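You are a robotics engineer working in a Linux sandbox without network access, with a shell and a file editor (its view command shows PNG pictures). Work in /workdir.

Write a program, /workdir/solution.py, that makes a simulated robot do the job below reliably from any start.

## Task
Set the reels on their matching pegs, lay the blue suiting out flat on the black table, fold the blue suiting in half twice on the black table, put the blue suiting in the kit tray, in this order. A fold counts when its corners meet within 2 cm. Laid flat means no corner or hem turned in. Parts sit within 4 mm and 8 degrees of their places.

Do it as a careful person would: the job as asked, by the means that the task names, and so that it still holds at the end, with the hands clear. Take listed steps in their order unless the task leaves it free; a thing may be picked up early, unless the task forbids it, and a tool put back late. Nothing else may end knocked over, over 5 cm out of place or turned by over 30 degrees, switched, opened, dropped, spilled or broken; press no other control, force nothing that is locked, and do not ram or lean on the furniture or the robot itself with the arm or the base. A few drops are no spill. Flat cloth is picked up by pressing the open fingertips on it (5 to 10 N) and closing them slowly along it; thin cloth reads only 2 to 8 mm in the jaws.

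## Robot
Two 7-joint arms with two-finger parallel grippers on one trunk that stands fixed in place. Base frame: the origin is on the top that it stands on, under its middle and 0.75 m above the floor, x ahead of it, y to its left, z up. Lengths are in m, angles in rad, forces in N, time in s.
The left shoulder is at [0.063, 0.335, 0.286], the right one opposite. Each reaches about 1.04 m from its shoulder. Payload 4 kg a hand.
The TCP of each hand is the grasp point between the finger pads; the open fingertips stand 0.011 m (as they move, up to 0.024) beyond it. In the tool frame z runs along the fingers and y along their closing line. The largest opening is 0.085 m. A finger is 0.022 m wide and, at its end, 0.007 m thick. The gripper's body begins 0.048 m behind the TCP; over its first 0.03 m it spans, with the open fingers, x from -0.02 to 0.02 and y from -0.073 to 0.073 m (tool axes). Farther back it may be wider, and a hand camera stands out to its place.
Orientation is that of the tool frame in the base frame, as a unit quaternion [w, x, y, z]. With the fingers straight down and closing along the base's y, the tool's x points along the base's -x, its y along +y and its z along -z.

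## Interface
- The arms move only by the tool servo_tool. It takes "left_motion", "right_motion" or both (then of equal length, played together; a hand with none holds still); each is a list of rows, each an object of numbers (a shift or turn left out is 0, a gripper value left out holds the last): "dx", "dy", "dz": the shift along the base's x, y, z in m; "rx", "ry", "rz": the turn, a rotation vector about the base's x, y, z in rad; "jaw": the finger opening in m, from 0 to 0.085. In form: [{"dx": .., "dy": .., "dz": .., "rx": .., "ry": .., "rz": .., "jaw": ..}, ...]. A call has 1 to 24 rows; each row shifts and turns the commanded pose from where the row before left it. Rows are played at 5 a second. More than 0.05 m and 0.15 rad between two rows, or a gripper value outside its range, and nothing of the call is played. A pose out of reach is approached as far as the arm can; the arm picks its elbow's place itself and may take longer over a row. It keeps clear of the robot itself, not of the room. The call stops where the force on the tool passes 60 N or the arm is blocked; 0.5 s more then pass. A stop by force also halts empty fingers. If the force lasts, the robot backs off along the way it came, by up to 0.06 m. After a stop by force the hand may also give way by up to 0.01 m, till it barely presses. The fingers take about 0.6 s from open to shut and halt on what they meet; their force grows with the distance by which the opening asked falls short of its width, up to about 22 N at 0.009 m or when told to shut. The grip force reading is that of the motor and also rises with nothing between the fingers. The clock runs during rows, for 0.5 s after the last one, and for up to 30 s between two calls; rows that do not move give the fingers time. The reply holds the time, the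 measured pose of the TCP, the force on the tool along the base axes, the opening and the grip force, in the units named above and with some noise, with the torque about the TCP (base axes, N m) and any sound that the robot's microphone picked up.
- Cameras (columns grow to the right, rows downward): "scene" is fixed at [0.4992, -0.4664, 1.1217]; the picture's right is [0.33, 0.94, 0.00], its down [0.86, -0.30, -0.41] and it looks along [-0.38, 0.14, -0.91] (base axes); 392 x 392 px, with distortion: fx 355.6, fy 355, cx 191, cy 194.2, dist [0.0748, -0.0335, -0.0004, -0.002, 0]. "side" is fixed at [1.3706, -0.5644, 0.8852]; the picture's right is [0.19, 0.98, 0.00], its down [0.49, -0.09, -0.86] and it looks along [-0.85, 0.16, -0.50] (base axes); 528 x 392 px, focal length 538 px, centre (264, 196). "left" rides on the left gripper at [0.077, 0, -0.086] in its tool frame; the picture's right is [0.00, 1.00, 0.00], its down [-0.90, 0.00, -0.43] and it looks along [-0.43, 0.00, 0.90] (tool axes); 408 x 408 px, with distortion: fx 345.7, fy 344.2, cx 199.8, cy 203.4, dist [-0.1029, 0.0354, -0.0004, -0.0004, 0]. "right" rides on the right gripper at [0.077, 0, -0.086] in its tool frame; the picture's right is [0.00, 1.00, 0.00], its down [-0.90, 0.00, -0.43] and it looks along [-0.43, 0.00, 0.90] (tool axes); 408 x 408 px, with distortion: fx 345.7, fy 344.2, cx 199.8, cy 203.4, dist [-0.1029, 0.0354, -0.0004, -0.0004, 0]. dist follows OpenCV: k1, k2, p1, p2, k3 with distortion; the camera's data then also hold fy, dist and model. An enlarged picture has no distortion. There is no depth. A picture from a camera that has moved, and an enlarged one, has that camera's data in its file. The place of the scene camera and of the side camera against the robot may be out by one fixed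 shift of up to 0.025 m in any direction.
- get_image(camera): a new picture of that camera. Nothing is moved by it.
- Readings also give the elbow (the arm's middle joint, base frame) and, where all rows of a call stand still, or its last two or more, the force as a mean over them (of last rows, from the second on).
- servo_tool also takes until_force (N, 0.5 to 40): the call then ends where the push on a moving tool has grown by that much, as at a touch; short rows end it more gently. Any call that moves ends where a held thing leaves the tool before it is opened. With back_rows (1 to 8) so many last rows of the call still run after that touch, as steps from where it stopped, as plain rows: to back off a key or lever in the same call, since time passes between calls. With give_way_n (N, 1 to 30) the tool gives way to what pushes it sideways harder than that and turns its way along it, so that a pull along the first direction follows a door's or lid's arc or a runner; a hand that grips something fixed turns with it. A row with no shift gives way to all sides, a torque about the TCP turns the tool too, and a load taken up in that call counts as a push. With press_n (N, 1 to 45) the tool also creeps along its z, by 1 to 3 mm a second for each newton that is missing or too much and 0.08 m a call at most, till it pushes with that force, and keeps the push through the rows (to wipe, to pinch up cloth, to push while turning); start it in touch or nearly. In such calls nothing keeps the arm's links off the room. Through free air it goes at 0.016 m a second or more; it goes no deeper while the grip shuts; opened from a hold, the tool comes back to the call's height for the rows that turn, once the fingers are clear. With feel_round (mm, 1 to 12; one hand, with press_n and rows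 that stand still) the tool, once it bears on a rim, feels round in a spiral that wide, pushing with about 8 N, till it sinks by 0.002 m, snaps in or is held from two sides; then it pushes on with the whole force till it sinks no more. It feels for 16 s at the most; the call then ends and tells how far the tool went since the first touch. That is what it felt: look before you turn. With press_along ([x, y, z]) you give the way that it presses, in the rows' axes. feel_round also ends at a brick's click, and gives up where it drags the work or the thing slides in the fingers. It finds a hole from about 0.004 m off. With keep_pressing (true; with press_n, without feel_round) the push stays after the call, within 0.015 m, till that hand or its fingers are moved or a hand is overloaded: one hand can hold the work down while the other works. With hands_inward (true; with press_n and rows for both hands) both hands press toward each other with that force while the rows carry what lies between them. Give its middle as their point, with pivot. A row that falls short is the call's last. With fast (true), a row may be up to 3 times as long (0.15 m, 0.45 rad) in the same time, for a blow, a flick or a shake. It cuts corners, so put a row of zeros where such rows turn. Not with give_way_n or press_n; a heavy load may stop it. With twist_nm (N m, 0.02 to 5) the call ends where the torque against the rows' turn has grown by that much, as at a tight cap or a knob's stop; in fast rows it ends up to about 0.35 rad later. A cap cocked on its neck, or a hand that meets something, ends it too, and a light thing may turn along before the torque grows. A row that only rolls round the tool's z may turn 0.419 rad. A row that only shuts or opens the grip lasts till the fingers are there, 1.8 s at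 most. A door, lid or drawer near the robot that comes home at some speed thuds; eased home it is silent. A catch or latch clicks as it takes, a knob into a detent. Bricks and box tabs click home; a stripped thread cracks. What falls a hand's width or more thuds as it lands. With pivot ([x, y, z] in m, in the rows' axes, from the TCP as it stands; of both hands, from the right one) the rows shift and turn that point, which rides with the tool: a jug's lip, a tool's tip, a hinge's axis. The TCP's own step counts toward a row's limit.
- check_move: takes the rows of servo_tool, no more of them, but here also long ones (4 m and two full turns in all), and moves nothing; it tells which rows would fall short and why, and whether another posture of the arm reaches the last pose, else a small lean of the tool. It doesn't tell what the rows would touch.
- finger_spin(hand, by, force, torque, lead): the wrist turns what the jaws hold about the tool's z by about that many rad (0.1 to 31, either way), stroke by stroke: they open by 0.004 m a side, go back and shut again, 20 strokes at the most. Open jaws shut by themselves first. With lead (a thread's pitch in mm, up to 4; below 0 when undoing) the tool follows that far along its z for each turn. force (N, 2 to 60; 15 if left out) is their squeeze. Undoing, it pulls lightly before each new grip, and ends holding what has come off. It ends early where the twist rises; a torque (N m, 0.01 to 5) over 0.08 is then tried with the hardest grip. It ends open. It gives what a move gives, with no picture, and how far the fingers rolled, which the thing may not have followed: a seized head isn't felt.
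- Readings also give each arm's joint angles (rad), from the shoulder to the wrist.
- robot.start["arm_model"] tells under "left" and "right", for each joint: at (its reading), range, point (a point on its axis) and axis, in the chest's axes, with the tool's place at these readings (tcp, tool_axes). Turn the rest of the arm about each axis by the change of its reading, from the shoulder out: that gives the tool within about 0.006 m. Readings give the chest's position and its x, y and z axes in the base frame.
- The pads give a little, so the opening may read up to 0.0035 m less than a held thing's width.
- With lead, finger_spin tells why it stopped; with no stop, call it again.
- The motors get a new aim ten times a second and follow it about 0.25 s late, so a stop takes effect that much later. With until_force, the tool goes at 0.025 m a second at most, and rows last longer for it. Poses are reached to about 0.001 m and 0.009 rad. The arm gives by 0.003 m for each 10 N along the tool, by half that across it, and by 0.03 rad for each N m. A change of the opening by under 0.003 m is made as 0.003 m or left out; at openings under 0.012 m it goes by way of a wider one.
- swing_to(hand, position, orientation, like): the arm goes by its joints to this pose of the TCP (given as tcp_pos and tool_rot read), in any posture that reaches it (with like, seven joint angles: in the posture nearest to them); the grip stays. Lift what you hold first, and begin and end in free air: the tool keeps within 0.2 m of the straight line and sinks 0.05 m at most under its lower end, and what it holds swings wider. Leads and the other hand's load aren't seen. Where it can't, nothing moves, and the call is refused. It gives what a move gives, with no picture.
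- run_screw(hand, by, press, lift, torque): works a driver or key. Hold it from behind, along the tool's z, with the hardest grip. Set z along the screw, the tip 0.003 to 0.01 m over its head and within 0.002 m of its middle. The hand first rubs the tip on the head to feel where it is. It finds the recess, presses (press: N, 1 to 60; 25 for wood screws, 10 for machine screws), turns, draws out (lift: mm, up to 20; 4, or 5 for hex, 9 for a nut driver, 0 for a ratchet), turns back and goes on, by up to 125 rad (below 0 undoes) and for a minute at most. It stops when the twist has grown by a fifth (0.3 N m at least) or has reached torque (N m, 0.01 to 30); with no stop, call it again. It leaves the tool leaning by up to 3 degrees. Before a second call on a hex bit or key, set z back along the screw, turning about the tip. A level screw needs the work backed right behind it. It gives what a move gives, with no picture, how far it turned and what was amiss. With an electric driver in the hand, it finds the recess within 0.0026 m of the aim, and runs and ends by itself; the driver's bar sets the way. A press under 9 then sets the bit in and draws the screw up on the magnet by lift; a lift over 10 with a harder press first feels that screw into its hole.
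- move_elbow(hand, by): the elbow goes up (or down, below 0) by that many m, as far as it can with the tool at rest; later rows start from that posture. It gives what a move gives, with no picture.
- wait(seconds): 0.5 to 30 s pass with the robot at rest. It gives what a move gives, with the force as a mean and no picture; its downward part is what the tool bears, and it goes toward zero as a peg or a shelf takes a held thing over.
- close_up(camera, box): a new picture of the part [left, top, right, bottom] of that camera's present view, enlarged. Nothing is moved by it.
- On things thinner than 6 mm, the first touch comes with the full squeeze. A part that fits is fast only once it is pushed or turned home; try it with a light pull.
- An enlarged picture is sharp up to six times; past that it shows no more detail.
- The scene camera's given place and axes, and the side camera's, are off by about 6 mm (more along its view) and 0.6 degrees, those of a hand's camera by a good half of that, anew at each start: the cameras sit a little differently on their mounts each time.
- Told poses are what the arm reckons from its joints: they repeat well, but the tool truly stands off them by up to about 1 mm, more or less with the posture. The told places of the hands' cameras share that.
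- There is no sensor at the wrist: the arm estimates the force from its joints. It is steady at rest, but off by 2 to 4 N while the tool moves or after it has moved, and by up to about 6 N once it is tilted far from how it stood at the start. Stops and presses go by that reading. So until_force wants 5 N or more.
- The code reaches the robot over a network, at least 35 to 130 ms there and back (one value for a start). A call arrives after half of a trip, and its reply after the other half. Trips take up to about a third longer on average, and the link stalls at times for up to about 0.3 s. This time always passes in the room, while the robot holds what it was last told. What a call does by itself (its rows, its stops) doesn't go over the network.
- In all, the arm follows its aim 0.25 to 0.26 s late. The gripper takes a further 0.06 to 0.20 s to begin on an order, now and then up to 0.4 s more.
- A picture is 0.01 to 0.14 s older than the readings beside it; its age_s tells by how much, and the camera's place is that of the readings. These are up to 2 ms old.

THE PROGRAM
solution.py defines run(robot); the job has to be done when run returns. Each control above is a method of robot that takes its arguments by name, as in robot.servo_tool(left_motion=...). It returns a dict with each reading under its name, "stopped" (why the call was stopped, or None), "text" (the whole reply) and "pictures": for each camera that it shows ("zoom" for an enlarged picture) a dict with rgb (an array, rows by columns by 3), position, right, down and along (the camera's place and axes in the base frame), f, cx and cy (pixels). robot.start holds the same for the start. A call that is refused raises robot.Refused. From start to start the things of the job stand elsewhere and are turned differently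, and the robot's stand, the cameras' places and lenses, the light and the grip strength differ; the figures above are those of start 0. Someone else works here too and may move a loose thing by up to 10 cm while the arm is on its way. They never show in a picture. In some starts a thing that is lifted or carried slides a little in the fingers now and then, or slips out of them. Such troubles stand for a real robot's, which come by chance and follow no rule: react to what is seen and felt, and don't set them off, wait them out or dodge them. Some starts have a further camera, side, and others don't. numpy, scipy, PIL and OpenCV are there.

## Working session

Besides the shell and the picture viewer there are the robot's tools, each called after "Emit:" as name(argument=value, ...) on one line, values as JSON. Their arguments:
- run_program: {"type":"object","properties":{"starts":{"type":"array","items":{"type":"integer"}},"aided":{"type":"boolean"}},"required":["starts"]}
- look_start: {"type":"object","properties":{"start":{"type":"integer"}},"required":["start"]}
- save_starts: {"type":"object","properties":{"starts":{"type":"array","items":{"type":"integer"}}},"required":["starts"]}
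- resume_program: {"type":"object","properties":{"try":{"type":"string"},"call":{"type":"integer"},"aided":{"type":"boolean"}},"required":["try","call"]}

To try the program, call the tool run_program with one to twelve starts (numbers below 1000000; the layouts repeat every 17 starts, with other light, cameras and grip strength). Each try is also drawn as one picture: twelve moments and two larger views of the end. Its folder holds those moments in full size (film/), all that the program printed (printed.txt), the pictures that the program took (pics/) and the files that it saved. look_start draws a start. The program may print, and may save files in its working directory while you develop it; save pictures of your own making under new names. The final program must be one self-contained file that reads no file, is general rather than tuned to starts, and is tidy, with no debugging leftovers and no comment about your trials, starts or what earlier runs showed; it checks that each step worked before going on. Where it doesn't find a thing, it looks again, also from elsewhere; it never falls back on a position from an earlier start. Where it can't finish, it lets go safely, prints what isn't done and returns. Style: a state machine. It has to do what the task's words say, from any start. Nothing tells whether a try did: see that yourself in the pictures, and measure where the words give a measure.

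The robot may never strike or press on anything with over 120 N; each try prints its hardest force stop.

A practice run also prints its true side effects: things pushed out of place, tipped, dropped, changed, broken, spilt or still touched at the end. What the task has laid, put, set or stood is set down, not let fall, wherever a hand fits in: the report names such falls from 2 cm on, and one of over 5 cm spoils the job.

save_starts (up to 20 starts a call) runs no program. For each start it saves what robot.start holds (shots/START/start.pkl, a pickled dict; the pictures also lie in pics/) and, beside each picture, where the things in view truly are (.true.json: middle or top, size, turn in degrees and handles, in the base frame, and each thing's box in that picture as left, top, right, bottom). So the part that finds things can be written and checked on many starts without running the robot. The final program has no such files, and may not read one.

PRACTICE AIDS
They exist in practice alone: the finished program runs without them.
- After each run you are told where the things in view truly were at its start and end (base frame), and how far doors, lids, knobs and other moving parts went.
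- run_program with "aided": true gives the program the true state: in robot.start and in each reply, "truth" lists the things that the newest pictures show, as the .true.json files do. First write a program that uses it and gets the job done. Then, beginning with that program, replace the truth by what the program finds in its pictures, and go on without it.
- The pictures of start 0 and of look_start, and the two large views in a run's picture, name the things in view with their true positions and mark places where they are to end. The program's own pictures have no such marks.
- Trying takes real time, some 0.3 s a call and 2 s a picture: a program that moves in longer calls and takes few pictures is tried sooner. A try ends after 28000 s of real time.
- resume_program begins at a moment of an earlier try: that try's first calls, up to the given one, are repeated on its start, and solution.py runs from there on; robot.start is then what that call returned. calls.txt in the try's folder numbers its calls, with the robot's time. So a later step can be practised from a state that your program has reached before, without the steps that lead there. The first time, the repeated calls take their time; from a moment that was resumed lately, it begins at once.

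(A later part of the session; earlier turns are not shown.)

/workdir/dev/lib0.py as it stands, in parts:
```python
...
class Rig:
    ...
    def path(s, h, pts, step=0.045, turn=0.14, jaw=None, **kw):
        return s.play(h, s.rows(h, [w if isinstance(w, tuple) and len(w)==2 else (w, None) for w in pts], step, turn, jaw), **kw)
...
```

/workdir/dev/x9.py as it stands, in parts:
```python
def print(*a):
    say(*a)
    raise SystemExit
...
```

```bash
cd /workdir; cat src/80_fold.py src/90_job.py src/60_reels.py; cat dev/hook.py dev/x3.py dev/x8.py dev/x9.py dev/mount.py dev/tc.py dev/tz.py
```

```text
# ---------------------------------------------------------------- folding, and into the tray

HALF = SIDE / 2


def squared_up(corners, towards):
    """A quad's corners, anticlockwise from the one that is rearmost and rightmost along a direction."""
    return np.roll(corners, -np.argmin(corners @ (towards + left_of(towards))), axis=0)


class FoldStates:
    """Cloth is folded by pinching it on the fold line, lifting it so the halves hang, and laying it down."""

    def lay(self, holds, way, floor=0.0, drag=0.01, step=0.015):
        """Lays what hangs a half's length from {hand: pose} down along a direction, and lets go."""
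        stations = [(0.0, HALF + 0.015), (0.035, HALF - 0.025), (HALF - 0.033 + drag, 0.033)]
        self.rig.move({h: [np.r_[p[:2] + s * way, floor + z, p[3:]] for s, z in stations] for h, p in holds.items()}, step=step)
        truth('laid')
        self.rig.let_go(list(holds), 0.012 * way)

    def fold_way(self, y, yaw, tilt, farther):
        """A hand's poses for laying a fold. The table's edge sweeps the hems back, so none gets under."""
        stations = [(-0.01, 0.19), (0.04, 0.18), (0.04, 0.11), (-0.04, 0.085), (-0.1, 0.05), (-0.135, 0.033), (-0.136 - farther, 0.033)]
        return [pose((self.table.front + x, y), z, yaw, tilt) for x, z in stations]

    def fold(self, corners, inset, line, farther):
        """Both hands fold a quad's rear half onto its front half. Tells whether they got there."""
        rig = self.rig
        middles = {"left": corners[2:].mean(0), "right": corners[:2].mean(0)}
        yaw = bearing(middles["left"] - middles["right"])
        spots = {h: middles[h] + inset * inward * heading(yaw) for h, inward in zip(HANDS, (-1, 1))}
        span = np.linalg.norm(spots["left"] - spots["right"]) - 0.003
        lean = 0.0 if span > 0.15 else deg(-10)
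        for skew, tilt in np.radians([(skew, tilt) for skew in (0, -6, -12) for tilt in (31, 38, 45)]):
            holds = {"left": pose(spots["left"], 0.025, yaw + skew, tilt), "right": pose(spots["right"], 0.025, yaw, lean)}
            ways = {"left": self.fold_way(line, deg(90) + skew, tilt, farther), "right": self.fold_way(line - span, deg(90), lean, farther)}
            if self.base_clearance(spots["left"], yaw + skew) > 0.118 and rig.reaches({h: [p + UP, p, p + UP, *ways[h]] for h, p in holds.items()}, PINCH):
                break
        else:
            say('no holds', rig.now['text'][:300])
            raise SystemExit
        say('fold', r3(math.degrees(yaw), 1), r3(math.degrees(skew), 0), r3(math.degrees(tilt), 0), rig.pinch(holds, PINCH, force=9.0), rig.now['time'])
        truth('pinched')
        rig.move({h: [holds[h] + UP, np.r_[holds[h][:2], 0.19, holds[h][3:]], ways[h][0]] for h in holds}, step=0.03)
        truth('hang')
        rig.move({h: ways[h][1:] for h in holds}, step=0.022)
        truth('laid')
        rig.let_go(HANDS, (-0.012, 0.0))
        self.cloth_at = np.array([self.table.front - 0.085 - farther, line - span / 2])
        return True

    def fold_square(self):
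        """The first fold. A second look, from the far side, tells how the camera sits on the hand."""
        rig = self.rig
        other = self.view_cloth(self.cloth_at, 0.46, deg(175))
        if other is None or np.linalg.norm(other.centre - self.cloth.centre) > 0.025:
            return self.judge_spread
        sightings = [[(c.view.picture, np.r_[corner, 0.0]) for corner in squared_up(c.sharp_corners(), heading(0))] for c in (self.cloth, other)]
        mount = fit_mount(list(zip(*sightings)))
        rig.mount["right"] = rig.mount["right"] + mount
        corners = np.mean([[on_level(remounted(p, mount), project(p, c), 0.0) for p, c in s] for s in sightings], axis=0)
        truth('flat', corners)
        self.fold(corners, 0.025, -0.44, 0.025)
        return self.judge_strip

    def judge_strip(self):
        self.cloth = cloth = self.see_cloth(0.42)
        note('cloth', cloth=cloth)
        corners = squared_up(cloth.sharp_corners(), heading(0))
        truth('strip', corners)
        sides = sides_of(corners)
        say('  strip', r3(sides), r3(shape_faults(cloth, cloth.quad())), r3(cloth.area / SIDE ** 2))
        return self.turn_strip if sides[0] < sides[1] else self.fold_strip

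    def turn_strip(self):
        """Turns the strip to lie along x, since the left hand only gets there closing along x."""
        rig = self.rig
        corners = squared_up(self.cloth.quad(), heading(0))
        along = bearing(corners[2] + corners[3] - corners[0] - corners[1])
        self.cloth_at = np.array([self.table.front - HALF - 0.003, -0.54])
        rig.pin("right", corners.mean(0), along + math.pi / 2, 0.085)
        rig.slide("right", self.cloth_at - corners.mean(0), -along)
        return self.judge_strip

    def fold_strip(self):
        self.fold(squared_up(self.cloth.sharp_corners(), heading(0)), 0.02, -0.44, 0.0)
        return self.judge_packet

    def judge_packet(self):
        self.cloth = cloth = self.see_cloth(0.3)
        note('cloth', cloth=cloth)
        corners = squared_up(cloth.quad(), heading(0))
        truth('packet', corners)
        say('  packet', r3(sides_of(corners)), r3(shape_faults(cloth, corners)), r3(cloth.area / SIDE ** 2))
        return self.stow_packet

    def stow_packet(self):
        """Takes the packet by its folded edge, which holds all layers, and lays it in the tray."""
        rig = self.rig
        corners = squared_up(self.cloth.quad(), heading(0))
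        out = -left_of(unit(corners[0] - corners[3]))
        rig.travel({"left": pose((0.38, 0.25), 0.2, deg(120))}, height=0.2, strict=False)
        rig.travel({"right": rig.camera_pose([0.22, -0.07], 0.45, deg(110))}, height=0.2, strict=False)
        self.tray = find_tray(rig.picture("right"), [0.22, -0.07], 0.6)
        bed = self.tray.place(-0.03, 0.0)
        hold = pose((corners[0] + corners[3]) / 2 - 0.009 * out, 0.025, nearest_turn(bearing(out) - math.pi / 2, deg(90)))
        for way in sorted((self.tray.out, -self.tray.out, self.tray.along, -self.tray.along), key=lambda w: w[0]):
            hang = pose(bed + 0.01 * unit(bed - rig.base["right"]) - (HALF / 2 + 0.005) * way, 0.225, nearest_turn(bearing(way) - math.pi / 2, deg(220)))
            if rig.reaches({"right": [hang, hang + [*(0.14 * way), -0.185, 0, 0, 0]]}):
                break
        say('stow', r3(bed), r3(way), rig.pinch({"right": hold}, 0.042, -0.021 * out), rig.now['time'])
        truth('pinched')
        rig.move({"right": [hold + [*(-0.04 * out), 0.06, 0, 0, 0], hold + [*(-0.1 * out), 0.2, 0, 0, 0]]}, step=0.025)
        truth('hang')
        rig.travel({"right": hang}, height=0.225, step=0.025)
        truth('carried')
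        self.lay({"right": hang}, way, TRAY_FLOOR)
        rig.travel({"right": rig.camera_pose(bed, 0.4, deg(110))}, height=0.2, strict=False)
        rig.picture("right")
        truth('tray')
        return None


# ---------------------------------------------------------------- the job


class Job(ReelStates, FlatStates, FoldStates):
    """Each state is a method that does one step, checks it and returns the next state."""

    def __init__(self, robot):
        self.rig, self.visits = Rig(robot), Counter()
        self.to_do = ["set the reels on their pegs", "lay the suiting flat", "fold it twice", "put it in the tray"]
        self.fallback = self.locate_tray  # where to go on from after trouble
        self.tray = self.discs = self.held = None
        self.reels = {}
        self.table, self.cloth_at = Table(), LOOKOUTS[0]
        self.cloth = self.pair = self.holds = None

    def run(self):
        state = self.fallback
        while state is not None:
            self.visits[state.__name__] += 1
            if self.visits[state.__name__] > 12:
                break
            try:
                state = state()
            except Trouble as trouble:
                print(f"{state.__name__}: {trouble}")
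                state = self.recover
        print("not done: " + "; ".join(self.to_do) if self.to_do else "done")

    def recover(self):
        rig = self.rig
        if self.held:
            self.put_reel_back()
        holding = [h for h in HANDS if ONE_PLY < rig.gap(h) < 0.012]
        if holding and max(rig.pose(h)[2] - 0.06 + (rig.pose(h)[0] > 0.34) for h in holding) > 0:
            ways = {"left": [(0.17, -0.52, 0.28), (0.29, -0.44, 0.035)], "right": [(0.08, -0.8, 0.28), (0.28, -0.66, 0.035)]}
            rig.move({h: [np.r_[p, rig.pose(h)[3:]] for p in [(*rig.pose(h)[:2], 0.28), *ways[h]]] for h in holding}, step=0.03, strict=False)
        rig.play({h: [{"jaw": PINCH}] for h in HANDS})
        rig.rise(HANDS, 0.1)
        return self.fallback

    def reels_done(self):
        return self.judge_spread


def run(robot):
    Job(robot).run()


# ---------------------------------------------------------------- the reels

REEL_GRIP = REEL_HEIGHT + 0.002  # the TCP stands this high over the foot of a reel that it holds
PEG_TIP = 0.04
REEL_HOLDS = [(180, 0), (210, 0), (210, -10), (240, -12), (150, 0), (210, -18), (120, 0), (90, 0)]  # yaw and tilt, degrees


def clearance(way, things):
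    """How near a broken line comes to any of some places."""
    line = np.concatenate([np.linspace(a[:2], b[:2], 30) for a, b in zip(way, way[1:])])
    return min((np.linalg.norm(line - t, axis=1).min() for t in things), default=1.0)


class ReelStates:
    """The left hand sets the reels on their pegs."""

    def locate_tray(self):
        rig = self.rig
        scene = rig.picture("scene")
        tray = find_tray(scene, [0.15, 0.0], 1.0) if self.visits["locate_tray"] == 1 else None
        for y in (0.0, -0.15, 0.15):
            if tray is None:
                rig.travel({"left": rig.camera_pose([0.22, y], 0.55, deg(20))}, height=0.2, strict=False)
                tray = find_tray(rig.picture("left"), [0.22, y], 0.7)
        if tray is None:
            raise Trouble("the tray doesn't show")
        self.tray = tray
        return self.survey_tray

    def survey_tray(self):
        """Looks at the tray from three sides, which also tells how the camera sits on the hand."""
        rig, pictures = self.rig, []
        self.fallback = self.locate_tray
        yaws = sorted(map(deg, (30, 120, 210)), key=lambda yaw: abs(yaw - rig.pose("left")[3]))
        for yaw, z in zip(yaws, (0.31, 0.27, 0.23)):
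            rig.travel({"left": pose(self.tray.centre, z, yaw, 0.22)}, height=0.14, jaw=0.085, strict=False)
            pictures.append(rig.picture("left"))
        survey = TraySurvey(pictures, self.tray.centre)
        rig.mount["left"] = rig.mount["left"] + survey.mount
        self.discs = survey.disc_tints if self.discs is None else self.discs
        self.tray, self.reels = survey.tray, survey.match(self.discs)
        self.fallback = self.survey_tray
        if len(self.reels) < PEG_COUNT:
            return self.stand_reel_up
        return self.take_reel if self.loose_reels() else self.reels_done

    def loose_reels(self):
        return [k for k, place in self.reels.items() if np.linalg.norm(place - self.tray.pegs[k]) > 0.004]

    def carry_way(self, k):
        """Where reel k goes: in at its peg from the side of the open floor, or aside if that peg is taken."""
        others = [place for j, place in self.reels.items() if j != k]
        peg = self.tray.pegs[k]
        way = [self.reels[k], peg - 0.045 * self.tray.out, peg]
        if clearance([peg, peg], others) < 0.03:
            way = [self.reels[k], self.free_spot(others)]
        return way, clearance(way, others) > 2 * REEL_RADIUS + 0.005

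    def free_spot(self, others):
        spots = [self.tray.place(a, b) for a in (-0.03, 0.02, -0.08) for b in (0.0, -0.055, 0.055)]
        return max(spots, key=lambda s: min(clearance([s, s], others), 0.09))

    def take_reel(self):
        rig = self.rig
        k = max(self.loose_reels(), key=lambda k: (len(self.carry_way(k)[0]), self.carry_way(k)[1], self.tray.local(self.reels[k])[0]))
        way, low = self.carry_way(k)
        floor = self.tray.floor_at(way[0])
        others = [place for j, place in self.reels.items() if j != k] + list(self.tray.pegs)
        for yaw, tilt in np.radians(REEL_HOLDS):
            fingers = [way[0] + 0.03 * left_of(heading(yaw)) * side for side in (-1, 1)]
            poses = [pose(way[0], z, yaw, tilt) for z in (0.13, floor + REEL_GRIP)] + [pose(way[-1], z, yaw, tilt) for z in (0.12, REEL_GRIP)]
            if min(clearance([f, f], [o for o in others if np.linalg.norm(o - way[0]) > 0.02]) for f in fingers) > 0.024 and rig.reaches({"left": poses}, 0.05):
                break
        else:
            raise Trouble("no hold reaches both the reel and its peg")
        rig.travel({"left": poses[0]}, height=0.13, jaw=0.052)
        seen = find_reels(rig.picture("left"), way[0], 0.06, floor + REEL_HEIGHT)
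        if not seen or np.linalg.norm(seen[0] - way[0]) > 0.005:
            raise Trouble("the reel isn't where it was")
        self.reels[k] = seen[0]
        grip = pose(seen[0], floor + REEL_GRIP, yaw, tilt)
        rig.move({"left": [grip + [0, 0, 0.035, 0, 0, 0]]})
        if rig.move({"left": [grip]}, until_force=10):
            raise Trouble("the fingers met something on the way down to the reel")
        rig.trim("left", grip)
        rig.play({"left": [{"jaw": 0.04}, {"jaw": 0.02}]})
        if abs(rig.gap("left") - 2 * REEL_RADIUS) > 0.006:
            raise Trouble("the jaws didn't shut on the reel")
        at = rig.pose("left")
        foot = np.r_[seen[0], floor] - at[:3]
        foot[:2] -= (foot[:2] @ left_of(heading(yaw))) * left_of(heading(yaw))  # the jaws centre it
        self.held = (k, grip, tool_axes(at).T @ foot, low)
        return self.set_reel

    def set_reel(self):
        rig = self.rig
        k, grip, foot, low = self.held
        way = self.carry_way(k)[0]

        def with_foot_at(xy, z, turned):
            return np.r_[np.r_[xy, z] - tool_axes(turned) @ foot, turned[3:]]

        height = (PEG_TIP if low else REEL_TOP) + 0.008
        rig.move({"left": [with_foot_at(p, height, grip) for p in way]}, step=0.025)
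        picture = rig.picture("left")
        at = rig.pose("left")
        top = at[:3] + tool_axes(at) @ foot + [0, 0, REEL_HEIGHT]
        seen = [s for s in find_reels(picture, top, 0.05, top[2], contrast=0.2) if np.linalg.norm(s - top[:2]) < 0.0045]
        if not seen and self.visits["put_reel_back"] < 3:
            raise Trouble("the reel has slid in the fingers")
        aim, across = way[-1], left_of(heading(at[3]))
        disc = fit_circle(picture, aim, DISC_RADIUS, TRAY_FLOOR, 0.003)
        say('in hand', k, [r3((s - top[:2]) * 1000, 1) for s in seen], 'disc', None if disc is None else r3((disc - way[-1]) * 1000, 1), 'gap', rig.gap('left'), 't', rig.now['time'])
        if seen and disc is not None:
            aim = (aim + disc) / 2 + across * (((disc - aim) / 2 - seen[0] + top[:2]) @ across)
        rig.trim("left", with_foot_at(aim, height, at))
        seat = with_foot_at(aim, TRAY_FLOOR + 0.001, at)
        rig.move({"left": [seat]}, step=0.01, until_force=6)
        if rig.pose("left")[2] - seat[2] > 0.015:
            rig.shift(["left"], [0, 0, 0.002])
            rig.play({"left": [{}]}, press_n=8, press_along=[0, 0, -1], feel_round=5)
            say('  felt', rig.now['text'][:300])
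            rig.move({"left": [np.r_[rig.pose("left")[:2], seat[2:]]]}, step=0.01, until_force=8)
        if rig.pose("left")[2] - seat[2] > 0.015:
            raise Trouble("the reel didn't go onto its peg")
        self.leave_reel()
        self.reels[k] = way[-1]
        return self.take_reel if self.loose_reels() else self.survey_tray

    def leave_reel(self):
        self.rig.play({"left": [{"jaw": 0.044}, {"dz": 0.03}, {"dz": 0.04}]})
        self.held = None

    def put_reel_back(self):
        rig, grip = self.rig, self.held[1]
        self.visits["put_reel_back"] += 1
        if rig.gap("left") > 0.028:
            rig.travel({"left": grip + [0, 0, 0.035, 0, 0, 0]}, height=0.13, step=0.025, strict=False)
            rig.move({"left": [grip]}, step=0.01, until_force=6, strict=False)
        self.leave_reel()

    def stand_reel_up(self):
        raise Trouble("a reel is missing")


# ---- dev hook
import pickle, time as _time
LOG, PICS, TRUTH = [], [], {}
def r3(v, n=3): return np.round(np.asarray(v, float), n).tolist()
def say(*a):
    LOG.append(' '.join(str(x) for x in a))
    open('log.txt', 'w').write('\n'.join(LOG) + '\n')
def dump(): pickle.dump(PICS, open('log.pkl', 'wb'))
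_init, _call = Rig.__init__, Rig.call
def init(self, robot):
    if 'arm_model' not in robot.start:
        robot.start.update({k: v for k, v in robot.wait(seconds=0.5).items() if k != 'pictures'})
        robot.start['arm_model'] = {'left': {'point': [[0.06, 0.33, -0.1283], [0.0627, 0.3347, 0.0]]}, 'right': {'point': [[0.06, -0.33, -0.1283], [0.0569, -0.3344, 0.0]]}}
        robot.start['pictures'] = {}
    self.ncalls = 0
    for t in robot.start.get('truth') or []: TRUTH[t['name'] + ('_top' if 'top' in t else '')] = t
    _init(self, robot)
def call(self, tool, **kw):
    self.ncalls += 1
    r = _call(self, tool, **kw)
    for t in r.get('truth') or []: TRUTH[t['name'] + ('_top' if 'top' in t else '')] = t
    if tool in ('get_image', 'close_up'):
        PICS.append(dict(cam=kw['camera'], pic=r['pictures'][kw['camera'] if tool == 'get_image' else 'zoom'], truth=r.get('truth'), tag=getattr(self, 'tag', ''), n=self.ncalls,
                         tcp={h: (self.now[h + '_tcp_pos'], self.now[h + '_tool_rot'], self.now[h + '_finger_gap']) for h in HANDS}))
    return r
Rig.__init__, Rig.call = init, call
def note(kind, **kw):
    if kind == 'cloth':
        c = kw['cloth']; t = TRUTH.get('blue suiting', {})
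        say('look %d' % (len(PICS) - 1), 'open', t.get('lies_open'), 'top', t.get('top_z'), np.round(np.array(t.get('own_corners', [])) * 1000).astype(int).tolist())
        PICS[-1]['cloth'] = dict(outline=c.outline, hem=c.hem, corner=c.corner, tips=c.tips, centre=c.centre)
    else:
        PICS[-1].update(kw)
def truth(tag, quad=None):
    t = TRUTH.get('blue suiting')
    if not t: return
    C = np.array(t['own_corners']) * 1000
    d = np.linalg.norm(C[:, None] - C[None], axis=-1)
    extra = ''
    if tag == 'flat':
        m = C[:, :2].mean(0); truth.order = [int(np.argmin(np.linalg.norm(C[:, :2] - q * 1000, axis=1))) for q in quad]
        extra = 'seen-true %s' % np.round(quad * 1000 - C[truth.order, :2]).astype(int).tolist()
    C = C[getattr(truth, 'order', [0, 1, 2, 3])]
    if tag in ('strip', 'laid', 'hang'): extra = 'R %s L %s' % ((C[1] - C[0]).round().astype(int).tolist(), (C[2] - C[3]).round().astype(int).tolist())
    if d.max() < 90: extra = 'rel %s max %d' % ((C - C.mean(0)).round().astype(int).tolist(), d.max())
    say('   T', tag, C.round().astype(int).tolist(), 'open', t.get('lies_open'), 'top', t.get('top_z'), extra)
_print = print
def print(*a): say(*a)
def run(robot):
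    job = Job(robot)
    try: job.run()
    finally:
        say('mount', r3(job.rig.mount['left'] * 1000, 1), dict(job.visits), job.rig.now['time'])
        dump()
def print(*a):
    say(*a)
    if "doesn't show" in a[0] or a[0].startswith(('fold_', 'stow')): raise SystemExit
def run(robot):
    global LOOKOUTS
    LOOKOUTS = LOOKOUTS[:2]
    job = Job(robot); job.fallback = job.judge_spread
    if robot.start['time'] > 20: job.cloth_at = np.array([0.21, -0.61])
    sp = Job.spread
    def spread(self):
        if self.visits['spread'] > 5: return None
        return sp(self)
    Job.spread = spread
    Job.stow_packet = lambda self: (_ for _ in ()).throw(SystemExit)
    try: job.run()
    except SystemExit: pass
    finally:
        say(dict(job.visits), job.rig.now['time'])
        dump()
def print(*a):
    say(*a)
    raise SystemExit
def run(robot):
    import os
    job = Job(robot); job.fallback = job.judge_strip; job.cloth_at = np.array([0.28, -0.55])
    # stand in for the calibration that the first fold made
    job.rig.mount['right'] = np.array(MOUNT)
    Job.stow_packet = lambda self: (_ for _ in ()).throw(SystemExit)
    try: job.run()
    except SystemExit: pass
    finally:
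        say(dict(job.visits), job.rig.now['time'])
        dump()
# usage: mount.py run : the right camera's mount as fold_square found it
import pickle,glob,sys
exec(''.join(open(f).read() for f in sorted(glob.glob('/workdir/src/[1245]0*.py'))))
def squared_up(corners, towards): return np.roll(corners, -np.argmin(corners @ (towards + left_of(towards))), axis=0)
L=pickle.load(open(f'/workdir/runs/{sys.argv[1]}/log.pkl','rb'))
k=[i for i,e in enumerate(L) if e['cam']=='right' and e['pic']['right'][1]<-0.9][-1]
S=[]
for e in L[k-1:k+1]:
    v=TopView(e['pic'],L[k-1]['cloth']['centre'],0.5); c=Cloth(v,cloth_mask(v))
    S.append([(e['pic'],np.r_[q,0]) for q in squared_up(c.sharp_corners(),heading(0))])
print('MOUNT =',fit_mount(list(zip(*S))).round(5).tolist())
# usage: tc.py cols scale runprefix [starts] : cloth looks of a run with holds, one row per start
import sys,glob,pickle,os
sys.path.insert(0,'/workdir/dev')
from mont import mont
exec(''.join(open(f).read() for f in ['/workdir/src/10_head.py','/workdir/src/20_geometry.py']))
def draw(e,centre=None,size=0.5,step=0.002):
    c=e.get('cloth')
    v=TopView(e['pic'],(c['centre'] if c else [0.2,-0.6]) if centre is None else centre,size,0.002,step)
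    im=np.ascontiguousarray((255*(np.clip(v.rgb,0,255)/255)**0.7).astype(np.uint8)[...,::-1])
    px=lambda p:tuple(int(round(a)) for a in ((np.array(p[:2])-v.origin)/v.step)[::-1])
    if c:
        for p,h in zip(c['outline'],np.abs(c['hem'])): cv2.circle(im,px(p),0,(0,int(255*h),int(255*(1-h))),-1)
        for i in c['tips']: cv2.putText(im,'%d'%(9.99*c['corner'][i]),px(c['outline'][i]+0.014*unit(c['outline'][i]-c['centre'])+[0.007,-0.007]),0,0.4,(0,255,255),1)
    for t in e['truth'] or []:
        if t.get('name')=='blue suiting':
            for p in t['own_corners']: cv2.drawMarker(im,px(p),(255,0,255),cv2.MARKER_CROSS,7,1)
    for h,p in (e.get('holds') or {}).items():
        d=left_of(heading(p[3]))*0.02; cv2.line(im,px(p[:2]-d),px(p[:2]+d),(0,160,255) if h=='left' else (255,255,255),2)
    return im
if __name__=='__main__':
    cols=int(sys.argv[1]); ims=[];lab=[]
    pre=sys.argv[3] if sys.argv[3]!='L' else sorted(os.listdir('/workdir/runs'))[-1][:3]
    for r in sorted(glob.glob('/workdir/runs/'+pre+'*'),key=lambda r:int(r.split('start')[-1])):
        s=r.split('start')[-1]
        if len(sys.argv)>4 and s not in sys.argv[4].split(','): continue
        if not os.path.exists(r+'/log.pkl'): continue
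        for k,e in enumerate(pickle.load(open(r+'/log.pkl','rb'))):
            if 'cloth' in e: ims.append(draw(e)); lab.append('%s.%d'%(s,k))
        while len(ims)%cols and not os.environ.get('PACK'): ims.append(np.zeros((8,8,3),np.uint8)); lab.append('')
    mont(ims,'/workdir/view/a.png',cols,float(sys.argv[2]),lab)
# usage: tz.py cols scale run start.k start.k ... : zoomed looks
import sys,pickle,glob
sys.path.insert(0,'/workdir/dev')
from tc import *
ims=[]
for a in sys.argv[4:]:
    s,k=a.split('.'); e=pickle.load(open(glob.glob('/workdir/runs/%s*_start%s/log.pkl'%(sys.argv[3],s))[0],'rb'))[int(k)]
    ims.append(draw(e,None,float(os.environ.get('SIZE',0.36)),0.0007))
mont(ims,'/workdir/view/a.png',int(sys.argv[1]),float(sys.argv[2]),sys.argv[4:])
```

```bash
cd /workdir; cat src/50_tray_vision.py
```

```text
# ---------------------------------------------------------------- seeing the tray, its pegs and the reels

TRAY_SIZE = np.array([0.29, 0.23])  # toward the row of pegs, and along it
TRAY_RIM, TRAY_FLOOR = 0.022, 0.005
PEG_ROW, PEG_PITCH, PEG_COUNT = 0.111, 0.055, 4  # the row lies that far from the tray's middle
DISC_RADIUS = 0.024  # the coloured disc under each peg
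REEL_RADIUS, REEL_HEIGHT, BORE_RADIUS = 0.0175, 0.052, 0.0035
REEL_TOP = TRAY_FLOOR + REEL_HEIGHT


def shades(rgb):
    return np.log(np.asarray(rgb, np.float32) + 10)


def tint(rgb):
    """Colour without brightness."""
    s = shades(rgb)
    return np.stack([s[..., 0] - s[..., 1], s[..., 2] - s[..., 1]], -1)


def band_mean(image, mask):
    return cv2.filter2D(image, -1, mask.astype(np.float32) / mask.sum(), borderType=cv2.BORDER_REPLICATE)


class Tray:
    """The tray's middle, and the way from there to its row of pegs."""

    def __init__(self, centre, angle):
        self.centre, self.out = np.asarray(centre, float), heading(angle)
        self.along = left_of(self.out)

    def place(self, out, along):
        return self.centre + np.multiply.outer(out, self.out) + np.multiply.outer(along, self.along)

    def local(self, points):
        return (np.asarray(points) - self.centre) @ np.array([self.out, self.along]).T

    def floor_at(self, point):
        return TRAY_FLOOR if (np.abs(self.local(point)) < TRAY_SIZE / 2).all() else 0.0

    @property
    def pegs(self):
        return self.place(PEG_ROW, (np.arange(PEG_COUNT) - (PEG_COUNT - 1) / 2) * PEG_PITCH)

    def fitted(self, numbers, points):
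        """The tray moved so that the pegs of these numbers stand at these points."""
        old, new = self.pegs[numbers] @ [1, 1j], np.asarray(points) @ [1, 1j]
        turn = np.exp(1j * np.angle(np.vdot(old - old.mean(), new - new.mean()) + 1e-12))
        centre = new.mean() + (self.centre @ [1, 1j] - old.mean()) * turn
        return Tray([centre.real, centre.imag], bearing(self.out) + np.angle(turn))


def find_tray(picture, near, size):
    """Looks for the tray's light rim on the dark table; its coloured end is the one with the pegs."""
    view = TopView(picture, near, size, TRAY_RIM, 0.003)
    light = np.where(view.seen, shades(view.rgb).mean(-1), np.median(shades(view.rgb)[view.seen]))
    warm = np.where(view.seen, np.clip(tint(view.rgb) @ [1, -1], -0.2, 0.6), 0)
    woody = (np.minimum(light, np.percentile(light, 85)) + warm).astype(np.float32)
    x, y = np.mgrid[-68:69, -68:69] * view.step
    best = (0.45, None, None)
    for angle in np.arange(0, math.pi, deg(2)):
        c, s = heading(angle)
        beyond = np.maximum(np.abs(c * x + s * y) - TRAY_SIZE[0] / 2, np.abs(c * y - s * x) - TRAY_SIZE[1] / 2)
        kernel = np.clip(-beyond / view.step, -1, 1) * (np.abs(beyond) < 0.007)
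        kernel = np.where(kernel > 0, kernel / kernel[kernel > 0].sum(), -kernel / kernel[kernel < 0].sum())
        score = cv2.filter2D(woody, -1, kernel.astype(np.float32), borderType=cv2.BORDER_REPLICATE)
        if score.max() > best[0]:
            best = (score.max(), view.points(np.unravel_index(score.argmax(), score.shape)), angle)
    if best[1] is None:
        return None
    return max((Tray(best[1], best[2] + turn) for turn in (0, math.pi)), key=lambda t: np.ptp(disc_tints(picture, t), axis=0).sum())


def colours_at(picture, points):
    """The colours that a picture shows at points; nan outside of it."""
    u, v = np.moveaxis(project(picture, points), -1, 0)
    rgb = np.asarray(picture["rgb"], np.float32)
    return np.stack([ndimage.map_coordinates(rgb[..., k], [v, u], order=1, cval=np.nan) for k in range(3)], -1)


def lifted(points, z):
    return np.concatenate([points, np.broadcast_to(z, points.shape[:-1])[..., None]], -1)


def spokes(count):
    return np.array([heading(a) for a in np.arange(count) * 2 * math.pi / count])


def disc_tints(picture, tray):
    """The discs' colours, taken near their rims, which stay in sight around a reel."""
    ring = tray.pegs[:, None] + (DISC_RADIUS - 0.003) * spokes(32)
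    return np.ma.masked_invalid(tint(colours_at(picture, lifted(ring, TRAY_FLOOR)))).mean(1).filled(0.0)


def fit_circle(picture, centre, radius, z, slack):
    """The centre of a level circle within slack of a guess, or None if too little of its rim shows."""
    rays, step = spokes(72), 0.0002
    ticks = np.arange(-slack, slack + step / 2, step)
    shifts = np.stack(np.meshgrid(ticks, ticks), -1).reshape(-1, 2)
    for reach in (slack, 0.001):
        offsets = np.arange(-reach - 0.0016, reach + 0.0017, step)
        profile = shades(colours_at(picture, lifted(centre + rays[:, None] * (radius + offsets)[:, None], z)))
        change = np.nan_to_num(ndimage.gaussian_filter(profile, (0.7, 2, 0), order=(0, 1, 0), mode=("wrap", "nearest", "nearest")))
        edge = np.linalg.norm(change - 0.7 * change.mean(-1, keepdims=True), axis=-1)  # shadows count for less
        if reach == slack:
            cells = (shifts @ rays.T - offsets[0]) / step
            votes = ndimage.map_coordinates(np.sqrt(edge), [np.broadcast_to(np.arange(len(rays)), cells.shape), cells], order=1)
            centre = centre + shifts[votes.sum(1).argmax()]
    off = offsets[4:-4][edge[:, 4:-4].argmax(1)]
    on_rim = (np.abs(off - np.median(off)) < 0.0008) & (np.abs(off) < 0.0015)
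    model = np.c_[rays, np.ones(len(rays))]
    for _ in range(3):
        if on_rim.mean() < 0.4:
            return None
        fit = np.linalg.lstsq(model[on_rim], off[on_rim], rcond=None)[0]
        on_rim = np.abs(off - model @ fit) < 0.0006
    return centre + fit[:2]


def find_reels(picture, near, size, z=REEL_TOP, contrast=0.45):
    """The centres of standing reels: light round tops with a dark bore."""
    view = TopView(picture, near, size, z)
    light = blur(shades(view.rgb).mean(-1), 0.8)
    face = np.min([ndimage.shift(light, r / view.step * ray, order=1, mode="nearest") for r in (0.0065, 0.009) for ray in spokes(10)], axis=0)
    score = blur(face - light, 0.8) * view.seen
    patch = np.moveaxis(np.mgrid[-22:23, -22:23], 0, -1) * 0.00025
    radii = (BORE_RADIUS - 0.0015, BORE_RADIUS + 0.0017, REEL_RADIUS - 0.006, REEL_RADIUS - 0.0018, REEL_RADIUS + 0.0018)
    reels = []
    for peak in np.argwhere((score == ndimage.maximum_filter(score, 15)) & (score > contrast / 2)):
        centre, high, low = view.points(peak), face[tuple(peak)], light[tuple(peak)]
        for _ in range(2):
            shade = shades(colours_at(picture, lifted(centre + patch, z))).mean(-1)
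            dark = np.nan_to_num(ramp(shade, 0.8 * high + 0.2 * low, 0.5 * (high + low))) * (np.linalg.norm(patch, axis=-1) < 0.0055)
            centre = centre + np.tensordot(dark, patch, 2) / (dark.sum() + 1e-6)
        bore, lip, top, rim, beyond = (shades(colours_at(picture, lifted(centre + r * spokes(24), z))) for r in radii)
        edge, unevenness = (np.median(np.nan_to_num(np.linalg.norm(rim - other, axis=1))) for other in (beyond, top))
        size = math.sqrt(dark.sum() / math.pi) * 0.00025
        if np.percentile((lip - bore).mean(1), 10) > contrast and edge > max(0.25, 2 * unevenness) and abs(size - BORE_RADIUS) < 0.001:
            reels.append(centre)
    return reels


def thread_tints(picture, reel, reels):
    """Colour samples of the thread, from that part of a reel's side that the camera sees."""
    eye = np.asarray(picture["position"])
    turns = bearing(eye[:2] - reel) + np.linspace(-0.7, 0.7, 9)
    side = np.array([[*(reel + (REEL_RADIUS - 0.002) * heading(a)), z] for a in turns for z in np.linspace(0.014, 0.048, 12)])
    on_top = eye[:2] + (side[:, :2] - eye[:2]) * (REEL_TOP - eye[2]) / (side[:, 2:] - eye[2])
    clear = np.all([np.linalg.norm(on_top - c, axis=1) > REEL_RADIUS + 0.003 for c in reels], axis=0)
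    tints = tint(colours_at(picture, side[clear]))
    return tints[np.isfinite(tints).all(1)]


def fit_mount(sightings):
    """How a hand's camera sits on its mount, so that all its sightings of a thing agree.

    Takes, for each thing, a list of (picture, point at which it shows the thing)."""
    groups = [[(p, project(p, point), point[2]) for p, point in seen] for seen in sightings if len(seen) > 1]

    def misfit(mount):
        places = [np.array([on_level(remounted(p, mount), uv, z) for p, uv, z in group]) for group in groups]
        apart = np.concatenate([(p - p.mean(0)).ravel() / 0.0004 for p in places])
        return np.r_[apart / (1 + apart ** 2) ** 0.25, mount[:3] / 0.003, mount[3:] / deg(0.4)]

    return least_squares(lambda milli: misfit(milli / 1000), np.zeros(6), diff_step=1e-3).x / 1000 if groups else np.zeros(6)


class TraySurvey:
    """What several pictures of one hand's camera tell: its mount, the tray and the standing reels."""

    def __init__(self, pictures, near):
        trays = [find_tray(p, near, 0.6) for p in pictures]
        self.tray = trays[0]
        if self.tray is None or any(t and np.linalg.norm(t.centre - self.tray.centre) > 0.025 for t in trays):
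            raise Trouble("the tray isn't where it was")
        discs, reels = [[] for _ in range(PEG_COUNT)], []
        for picture, tray in zip(pictures, trays):
            for k, peg in enumerate(tray.pegs if tray and tray.out @ self.tray.out > 0.9 else []):
                centre = fit_circle(picture, peg, DISC_RADIUS, TRAY_FLOOR, 0.005)
                discs[k] += [] if centre is None else [(picture, np.r_[centre, TRAY_FLOOR])]
            for centre in find_reels(picture, self.tray.centre, 0.56):
                known = [r for r in reels if np.linalg.norm(r[0][1][:2] - centre) < 0.02]
                reels += [] if known else [[]]
                (known or reels)[-1].append((picture, self.at_true_height(picture, centre)))
        reels = sorted((r for r in reels if len(r) > 1), key=len, reverse=True)[:PEG_COUNT]
        self.mount = fit_mount(reels + discs)
        self.reels = [self.place(r) for r in reels]
        pegs = {k: self.place(d) for k, d in enumerate(discs) if len(d) > 1}
        pegs.update({k: r for k, p in enumerate(self.tray.pegs) for r in self.reels if np.linalg.norm(r - p) < 0.014})
        if len(pegs) < 2:
            raise Trouble("the pegs don't show")
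        self.tray = self.tray.fitted(list(pegs), list(pegs.values()))
        pictures = [remounted(p, self.mount) for p in pictures]
        self.disc_tints = disc_tints(pictures[0], self.tray)
        self.threads = [np.concatenate([thread_tints(p, r, self.reels) for p in pictures]) for r in self.reels]

    def at_true_height(self, picture, centre):
        z = self.tray.floor_at(centre) + REEL_HEIGHT
        return np.r_[on_level(picture, project(picture, [*centre, REEL_TOP]), z), z]

    def place(self, sightings):
        return np.median([on_level(remounted(p, self.mount), project(p, point), point[2]) for p, point in sightings], axis=0)

    def match(self, discs):
        """{peg number: place of the reel of its colour}. Thread is duller than the paint."""
        wanted = 0.4 * np.median(discs, axis=0) + 0.6 * discs
        cost = np.zeros((len(self.reels), PEG_COUNT))
        for k, (reel, thread) in enumerate(zip(self.reels, self.threads)):
            cost[k] = ((np.median(thread, axis=0) - wanted) ** 2).sum(1) if len(thread) >= 15 else 0.0
            cost[k] -= 0.05 * (np.linalg.norm(self.tray.pegs - reel, axis=1) < 0.006)
        return {int(peg): self.reels[k] for k, peg in zip(*linear_sum_assignment(cost))}
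```

View /workdir/start0/pics/000_scene.png

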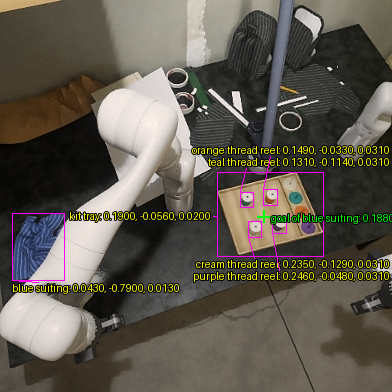

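```bash
cd /workdir; ls runs | tail -20; ls runs/038_start305 runs/038_start305/film; cat runs/038_start305/log.txt; python - <<'E'
import json
d=json.load(open('shots/0/pics/000_scene.true.json')) if __import__('os').path.exists('shots/0/pics/000_scene.true.json') else None
print(json.dumps(d)[:2500])
E
```

```text
033_start13
033_start15
033_start8
033_start9
034_start2
035_start2
036_start2
037_start301
037_start302
037_start303
037_start304
037_start305
037_start306
037_start307
037_start308
037_start309
037_start310
037_start311
037_start312
038_start305
runs/038_start305:
calls.txt
film
film.png
log.pkl
log.txt
pics
printed.txt
solution.py

runs/038_start305/film:
00_0s.png
01_15s.png
02_29s.png
03_46s.png
04_57s.png
05_70s.png
06_86s.png
07_97s.png
08_112s.png
09_134s.png
10_153s.png
11_167s.png
look 1 open 0.52 top 0.011 [[365, -696, 1], [364, -692, 0], [364, -399, 0], [363, -401, 1]]
   T strip [[365, -696, 1], [364, -692, 0], [364, -399, 0], [363, -401, 1]] open 0.52 top 0.011 R [-1, 4, -1] L [1, 2, -1]
  strip [0.142, 0.292, 0.144, 0.289] [0.005, 0.003, 0.0] 0.486
  pin 0.0122 [0.2, 0.3, 9.2]
  slid 0.0121 [3.7, -0.2, 6.8]
look 2 open 0.49 top 0.01 [[78, -616, 1], [82, -615, 0], [374, -605, 0], [371, -604, 1]]
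   T strip [[78, -616, 1], [82, -615, 0], [374, -605, 0], [371, -604, 1]] open 0.49 top 0.01 R [4, 1, -1] L [3, -1, -1]
  strip [0.292, 0.144, 0.292, 0.145] [0.004, 0.003, 0.002] 0.482
fold 92.1 0.0 31.0 [0.0039, 0.002] 149.7
   T pinched [[97, -617, 1], [99, -615, 0], [355, -609, 0], [352, -608, 1]] open 0.44 top 0.032 
   T hang [[346, -574, 39], [345, -562, 30], [343, -582, 48], [352, -568, 46]] open 0.08 top 0.184 rel [[0, -2, -2], [-2, 10, -11], [-4, -10, 7], [6, 4, 5]] max 26
   T laid [[353, -580, 0], [364, -570, 1], [355, -588, 0], [355, -581, 3]] open 0.24 top 0.026 rel [[-4, 0, -1], [7, 10, 0], [-2, -8, -1], [-2, -1, 2]] max 20
look 3 open 0.26 top 0.018 [[352, -581, 0], [364, -570, 1], [355, -588, 0], [355, -581, 3]]
   T packet [[352, -581, 0], [364, -570, 1], [355, -588, 0], [355, -581, 3]] open 0.26 top 0.018 rel [[-4, -1, -1], [8, 10, 0], [-2, -8, -1], [-2, -1, 2]] max 20
  packet [0.144, 0.152, 0.149, 0.144] [0.007, 0.002, 0.008] 0.246
{'judge_strip': 2, 'turn_strip': 1, 'fold_strip': 1, 'judge_packet': 1, '<lambda>': 1} 167.1
{"time_s": 0.0, "things": [{"name": "kit tray", "centre": [0.19, -0.056, 0.02], "size": [0.23, 0.29, 0.04], "yaw": -4.0, "tilt": 0, "foot_top_z": [0.0, 0.04], "box": [217, 172, 323, 256]}, {"name": "cream thread reel", "centre": [0.235, -0.129, 0.031], "size": [0.035, 0.035, 0.052], "yaw": -4.0, "tilt": 0, "foot_top_z": [0.005, 0.057], "box": [248, 221, 261, 237]}, {"name": "teal thread reel", "centre": [0.131, -0.114, 0.031], "size": [0.035, 0.035, 0.052], "yaw": -4.0, "tilt": 0, "foot_top_z": [0.005, 0.057], "box": [240, 192, 253, 207]}, {"name": "orange thread reel", "centre": [0.149, -0.033, 0.031], "size": [0.035, 0.035, 0.052], "yaw": -4.0, "tilt": 0, "foot_top_z": [0.005, 0.057], "box": [263, 189, 277, 205]}, {"name": "purple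 thread reel", "centre": [0.246, -0.048, 0.031], "size": [0.035, 0.035, 0.052], "yaw": -4.0, "tilt": 0, "foot_top_z": [0.005, 0.057], "box": [272, 217, 286, 233]}, {"name": "blue suiting", "centre": [0.043, -0.79, 0.013], "corners": [[-0.051, -0.813, 0.018], [0.137, -0.892, 0.0], [0.11, -0.731, 0.016], [-0.028, -0.708, 0.0]], "top_z": 0.048, "own_corners": [[-0.052, -0.8, 0.0], [-0.028, -0.708, 0.0], [0.006, -0.696, 0.003], [0.137, -0.892, 0.0]], "lies_open": 0.33, "box": [12, 213, 64, 280]}, {"name": "black table", "top": [-0.057, -0.129, 0.0], "size": [1.583, 0.855], "yaw": 90.0}, {"name": "kit tray", "top": [0.188, -0.086, 0.005], "size": [0.22, 0.219], "yaw": -4.0}]}
```

```bash
cd /workdir; for r in 026 031 033 037 038; do for d in runs/${r}_*; do echo "$d $(stat -c %y $d/solution.py | cut -c12-19) $(stat -c %y $d/printed.txt | cut -c12-19) $(tail -1 $d/calls.txt | cut -c1-40)"; done; done | awk 'NR%3==1'; cat runs/037_start305/log.txt | cut -c1-200; head -12 runs/037_start305/calls.txt | cut -c1-200
```

```text
runs/026_start203 12:08:17 12:08:18 59 77.1 s get_image
runs/026_start210 12:08:16 12:08:17 122 188.1 s get_image
runs/026_start215 12:08:15 12:08:16 88 132.8 s get_image
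runs/031_start13 12:51:28 12:51:28 115 219.0 s servo_tool
runs/031_start5 12:50:59 12:50:59 51 120.7 s close_up
runs/031_start9 12:51:00 12:51:00 191 388.7 s servo_tool
runs/033_start13 13:39:18 13:39:19 178 227.2 s check_move
runs/033_start9 13:39:18 13:39:19 174 235.5 s check_move
runs/037_start303 14:36:00 14:36:00 120 273.9 s check_move
runs/037_start306 14:35:32 14:35:32 59 142.5 s close_up
runs/037_start309 14:35:58 14:35:58 97 226.8 s close_up
runs/037_start312 14:36:00 14:36:00 495 307.2 s servo_tool
  elbow right 0.088 -> 0.011
look 1 open 0.35 top 0.042 [[-43, -736, 0], [-28, -631, 0], [5, -647, 34], [156, -796, 0]]
  quad [0.197, 0.194, 0.2, 0.137] [0.046, 0.011, 0.03] area 0.339 margin 0.125
  pull [0.0017]
look 2 open 0.57 top 0.046 [[240, -687, 3], [80, -689, 0], [82, -573, 5], [319, -427, 0]]
  quad [0.218, 0.295, 0.212, 0.24] [0.046, 0.017, 0.099] area 0.55 margin 0.051
  pair score 0.368 hem 0.64 [0.2, 1.0] False best 0.368 left [0.287, -0.446] [90.0, 22.0]
  spread [0.0017, 0.0017] span 0.244 False t 51.1
look 3 open 0.77 top 0.028 [[423, -721, -98], [204, -775, 0], [164, -482, 0], [413, -488, 7]]
  back True [-0.143, 0.021]
look 4 open 0.99 top 0.008 [[354, -730, 0], [65, -754, 0], [36, -462, 1], [329, -443, 0]]
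  quad [0.288, 0.287, 0.292, 0.29] [0.003, 0.003, 0.001] area 0.956 margin 0.021
  FLAT
   T flat [[65, -754, 0], [354, -730, 0], [329, -443, 0], [36, -462, 1]] open 0.99 top 0.008 seen-true [[4, 0], [-1, 2], [1, 0], [2, -3]]
fold1 95.3 -6.0 31.0 [0.002, 0.0017] 101.6
   T pinched [[82, -754, 0], [338, -734, 0], [309, -443, 0], [55, -459, 0]] open 0.88 top 0.024 
   T hang [[351, -692, 33], [367, -694, 33], [361, -404, 33], [351, -400, 32]] open 0.08 top 0.179 R [16, -2, 0] L [10, -4, 1]
   T laid [[364, -692, 0], [365, -696, 1], [363, -401, 1], [364, -399, 0]] open 0.48 top 0.023 R [1, -4, 1] L [-1, -2, 1]
look 6 open 0.52 top 0.011 [[365, -696, 1], [364, -692, 0], [364, -399, 0], [363, -401, 1]]
   T strip [[364, -692, 0], [365, -696, 1], [363, -401, 1], [364, -399, 0]] open 0.52 top 0.011 R [1, -4, 1] L [-1, -2, 1]
  strip [0.147, 0.294, 0.144, 0.29] [0.004, 0.003, 0.001] 0.484
fold2 [0.0028] 127.6
   T pinched [[371, -678, 0], [393, -647, -4], [365, -429, 1], [365, -426, 0]] open 0.43 top 0.056 
   T hang [[372, -499, 11], [418, -464, 89], [359, -489, 57], [371, -495, 40]] open 0.09 top 0.205 R [46, 35, 78] L [-12, 6, 17]
   T laid [[380, -485, 0], [301, -433, 0], [333, -480, 0], [348, -486, 0]] open 0.28 top 0.053 R [-79, 52, 0] L [-15, 6, 0]
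look 7 open 0.31 top 0.029 [[303, -432, 0], [380, -485, 0], [349, -486, 0], [333, -480, 0]]
   T packet [[380, -485, 0], [303, -432, 0], [333, -480, 0], [349, -486, 0]] open 0.31 top 0.029 
  packet [0.152, 0.233, 0.198, 0.144] [0.083, 0.006, 0.057] 0.288
{'judge_spread': 3, 'pull_open': 1, 'spread': 1, 'draw_back': 1, 'fold_square': 1, 'judge_strip': 1, 'fold_strip': 1, 'judge_packet': 1, '<lambda>': 1} 141.8
1 4.4 s servo_tool
2 7.1 s servo_tool
3 9.4 s move_elbow
4 9.5 s close_up
5 11.4 s servo_tool
6 11.5 s close_up
7 15.1 s servo_tool
8 16.3 s servo_tool
9 19.1 s servo_tool
10 20.1 s servo_tool
11 23.9 s servo_tool
12 27.8 s servo_tool
```

```bash
cd /workdir; python - <<'E'
import json,glob
for s in range(17):
    for f in sorted(glob.glob(f'shots/{s}/pics/*true.json')):
        T=json.load(open(f))['things']
        t=[x for x in T if x['name']=='kit tray' and 'top' in x]; c=[x for x in T if x['name']=='kit tray' and 'centre' in x]
        if t and c:
            import numpy as np
            o=np.array(c[0]['centre'][:2])-t[0]['top'][:2]
            print(s,t[0]['top'][:2],'out',round(np.degrees(np.arctan2(o[1],o[0]))),c[0]['yaw']); break
E
```

```text
0 [0.188, -0.086] out 86 -4.0
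1 [0.2, -0.105] out 92 3.0
2 [0.252, -0.155] out 178 89.0
3 [0.23, -0.07] out -98 172.0
4 [0.219, -0.101] out 88 -2.0
5 [0.242, -0.104] out 99 9.0
6 [0.183, -0.063] out -90 179.0
7 [0.187, 0.012] out -84 -174.0
8 [0.218, -0.061] out -105 165.0
9 [0.231, -0.099] out 82 -8.0
10 [0.235, -0.032] out 96 5.0
11 [0.225, -0.043] out 86 -4.0
12 [0.229, 0.013] out -79 -169.0
13 [0.2, -0.066] out -82 -172.0
14 [0.197, -0.077] out 98 8.0
15 [0.225, -0.096] out 101 11.0
16 [0.235, -0.137] out 92 1.0
```

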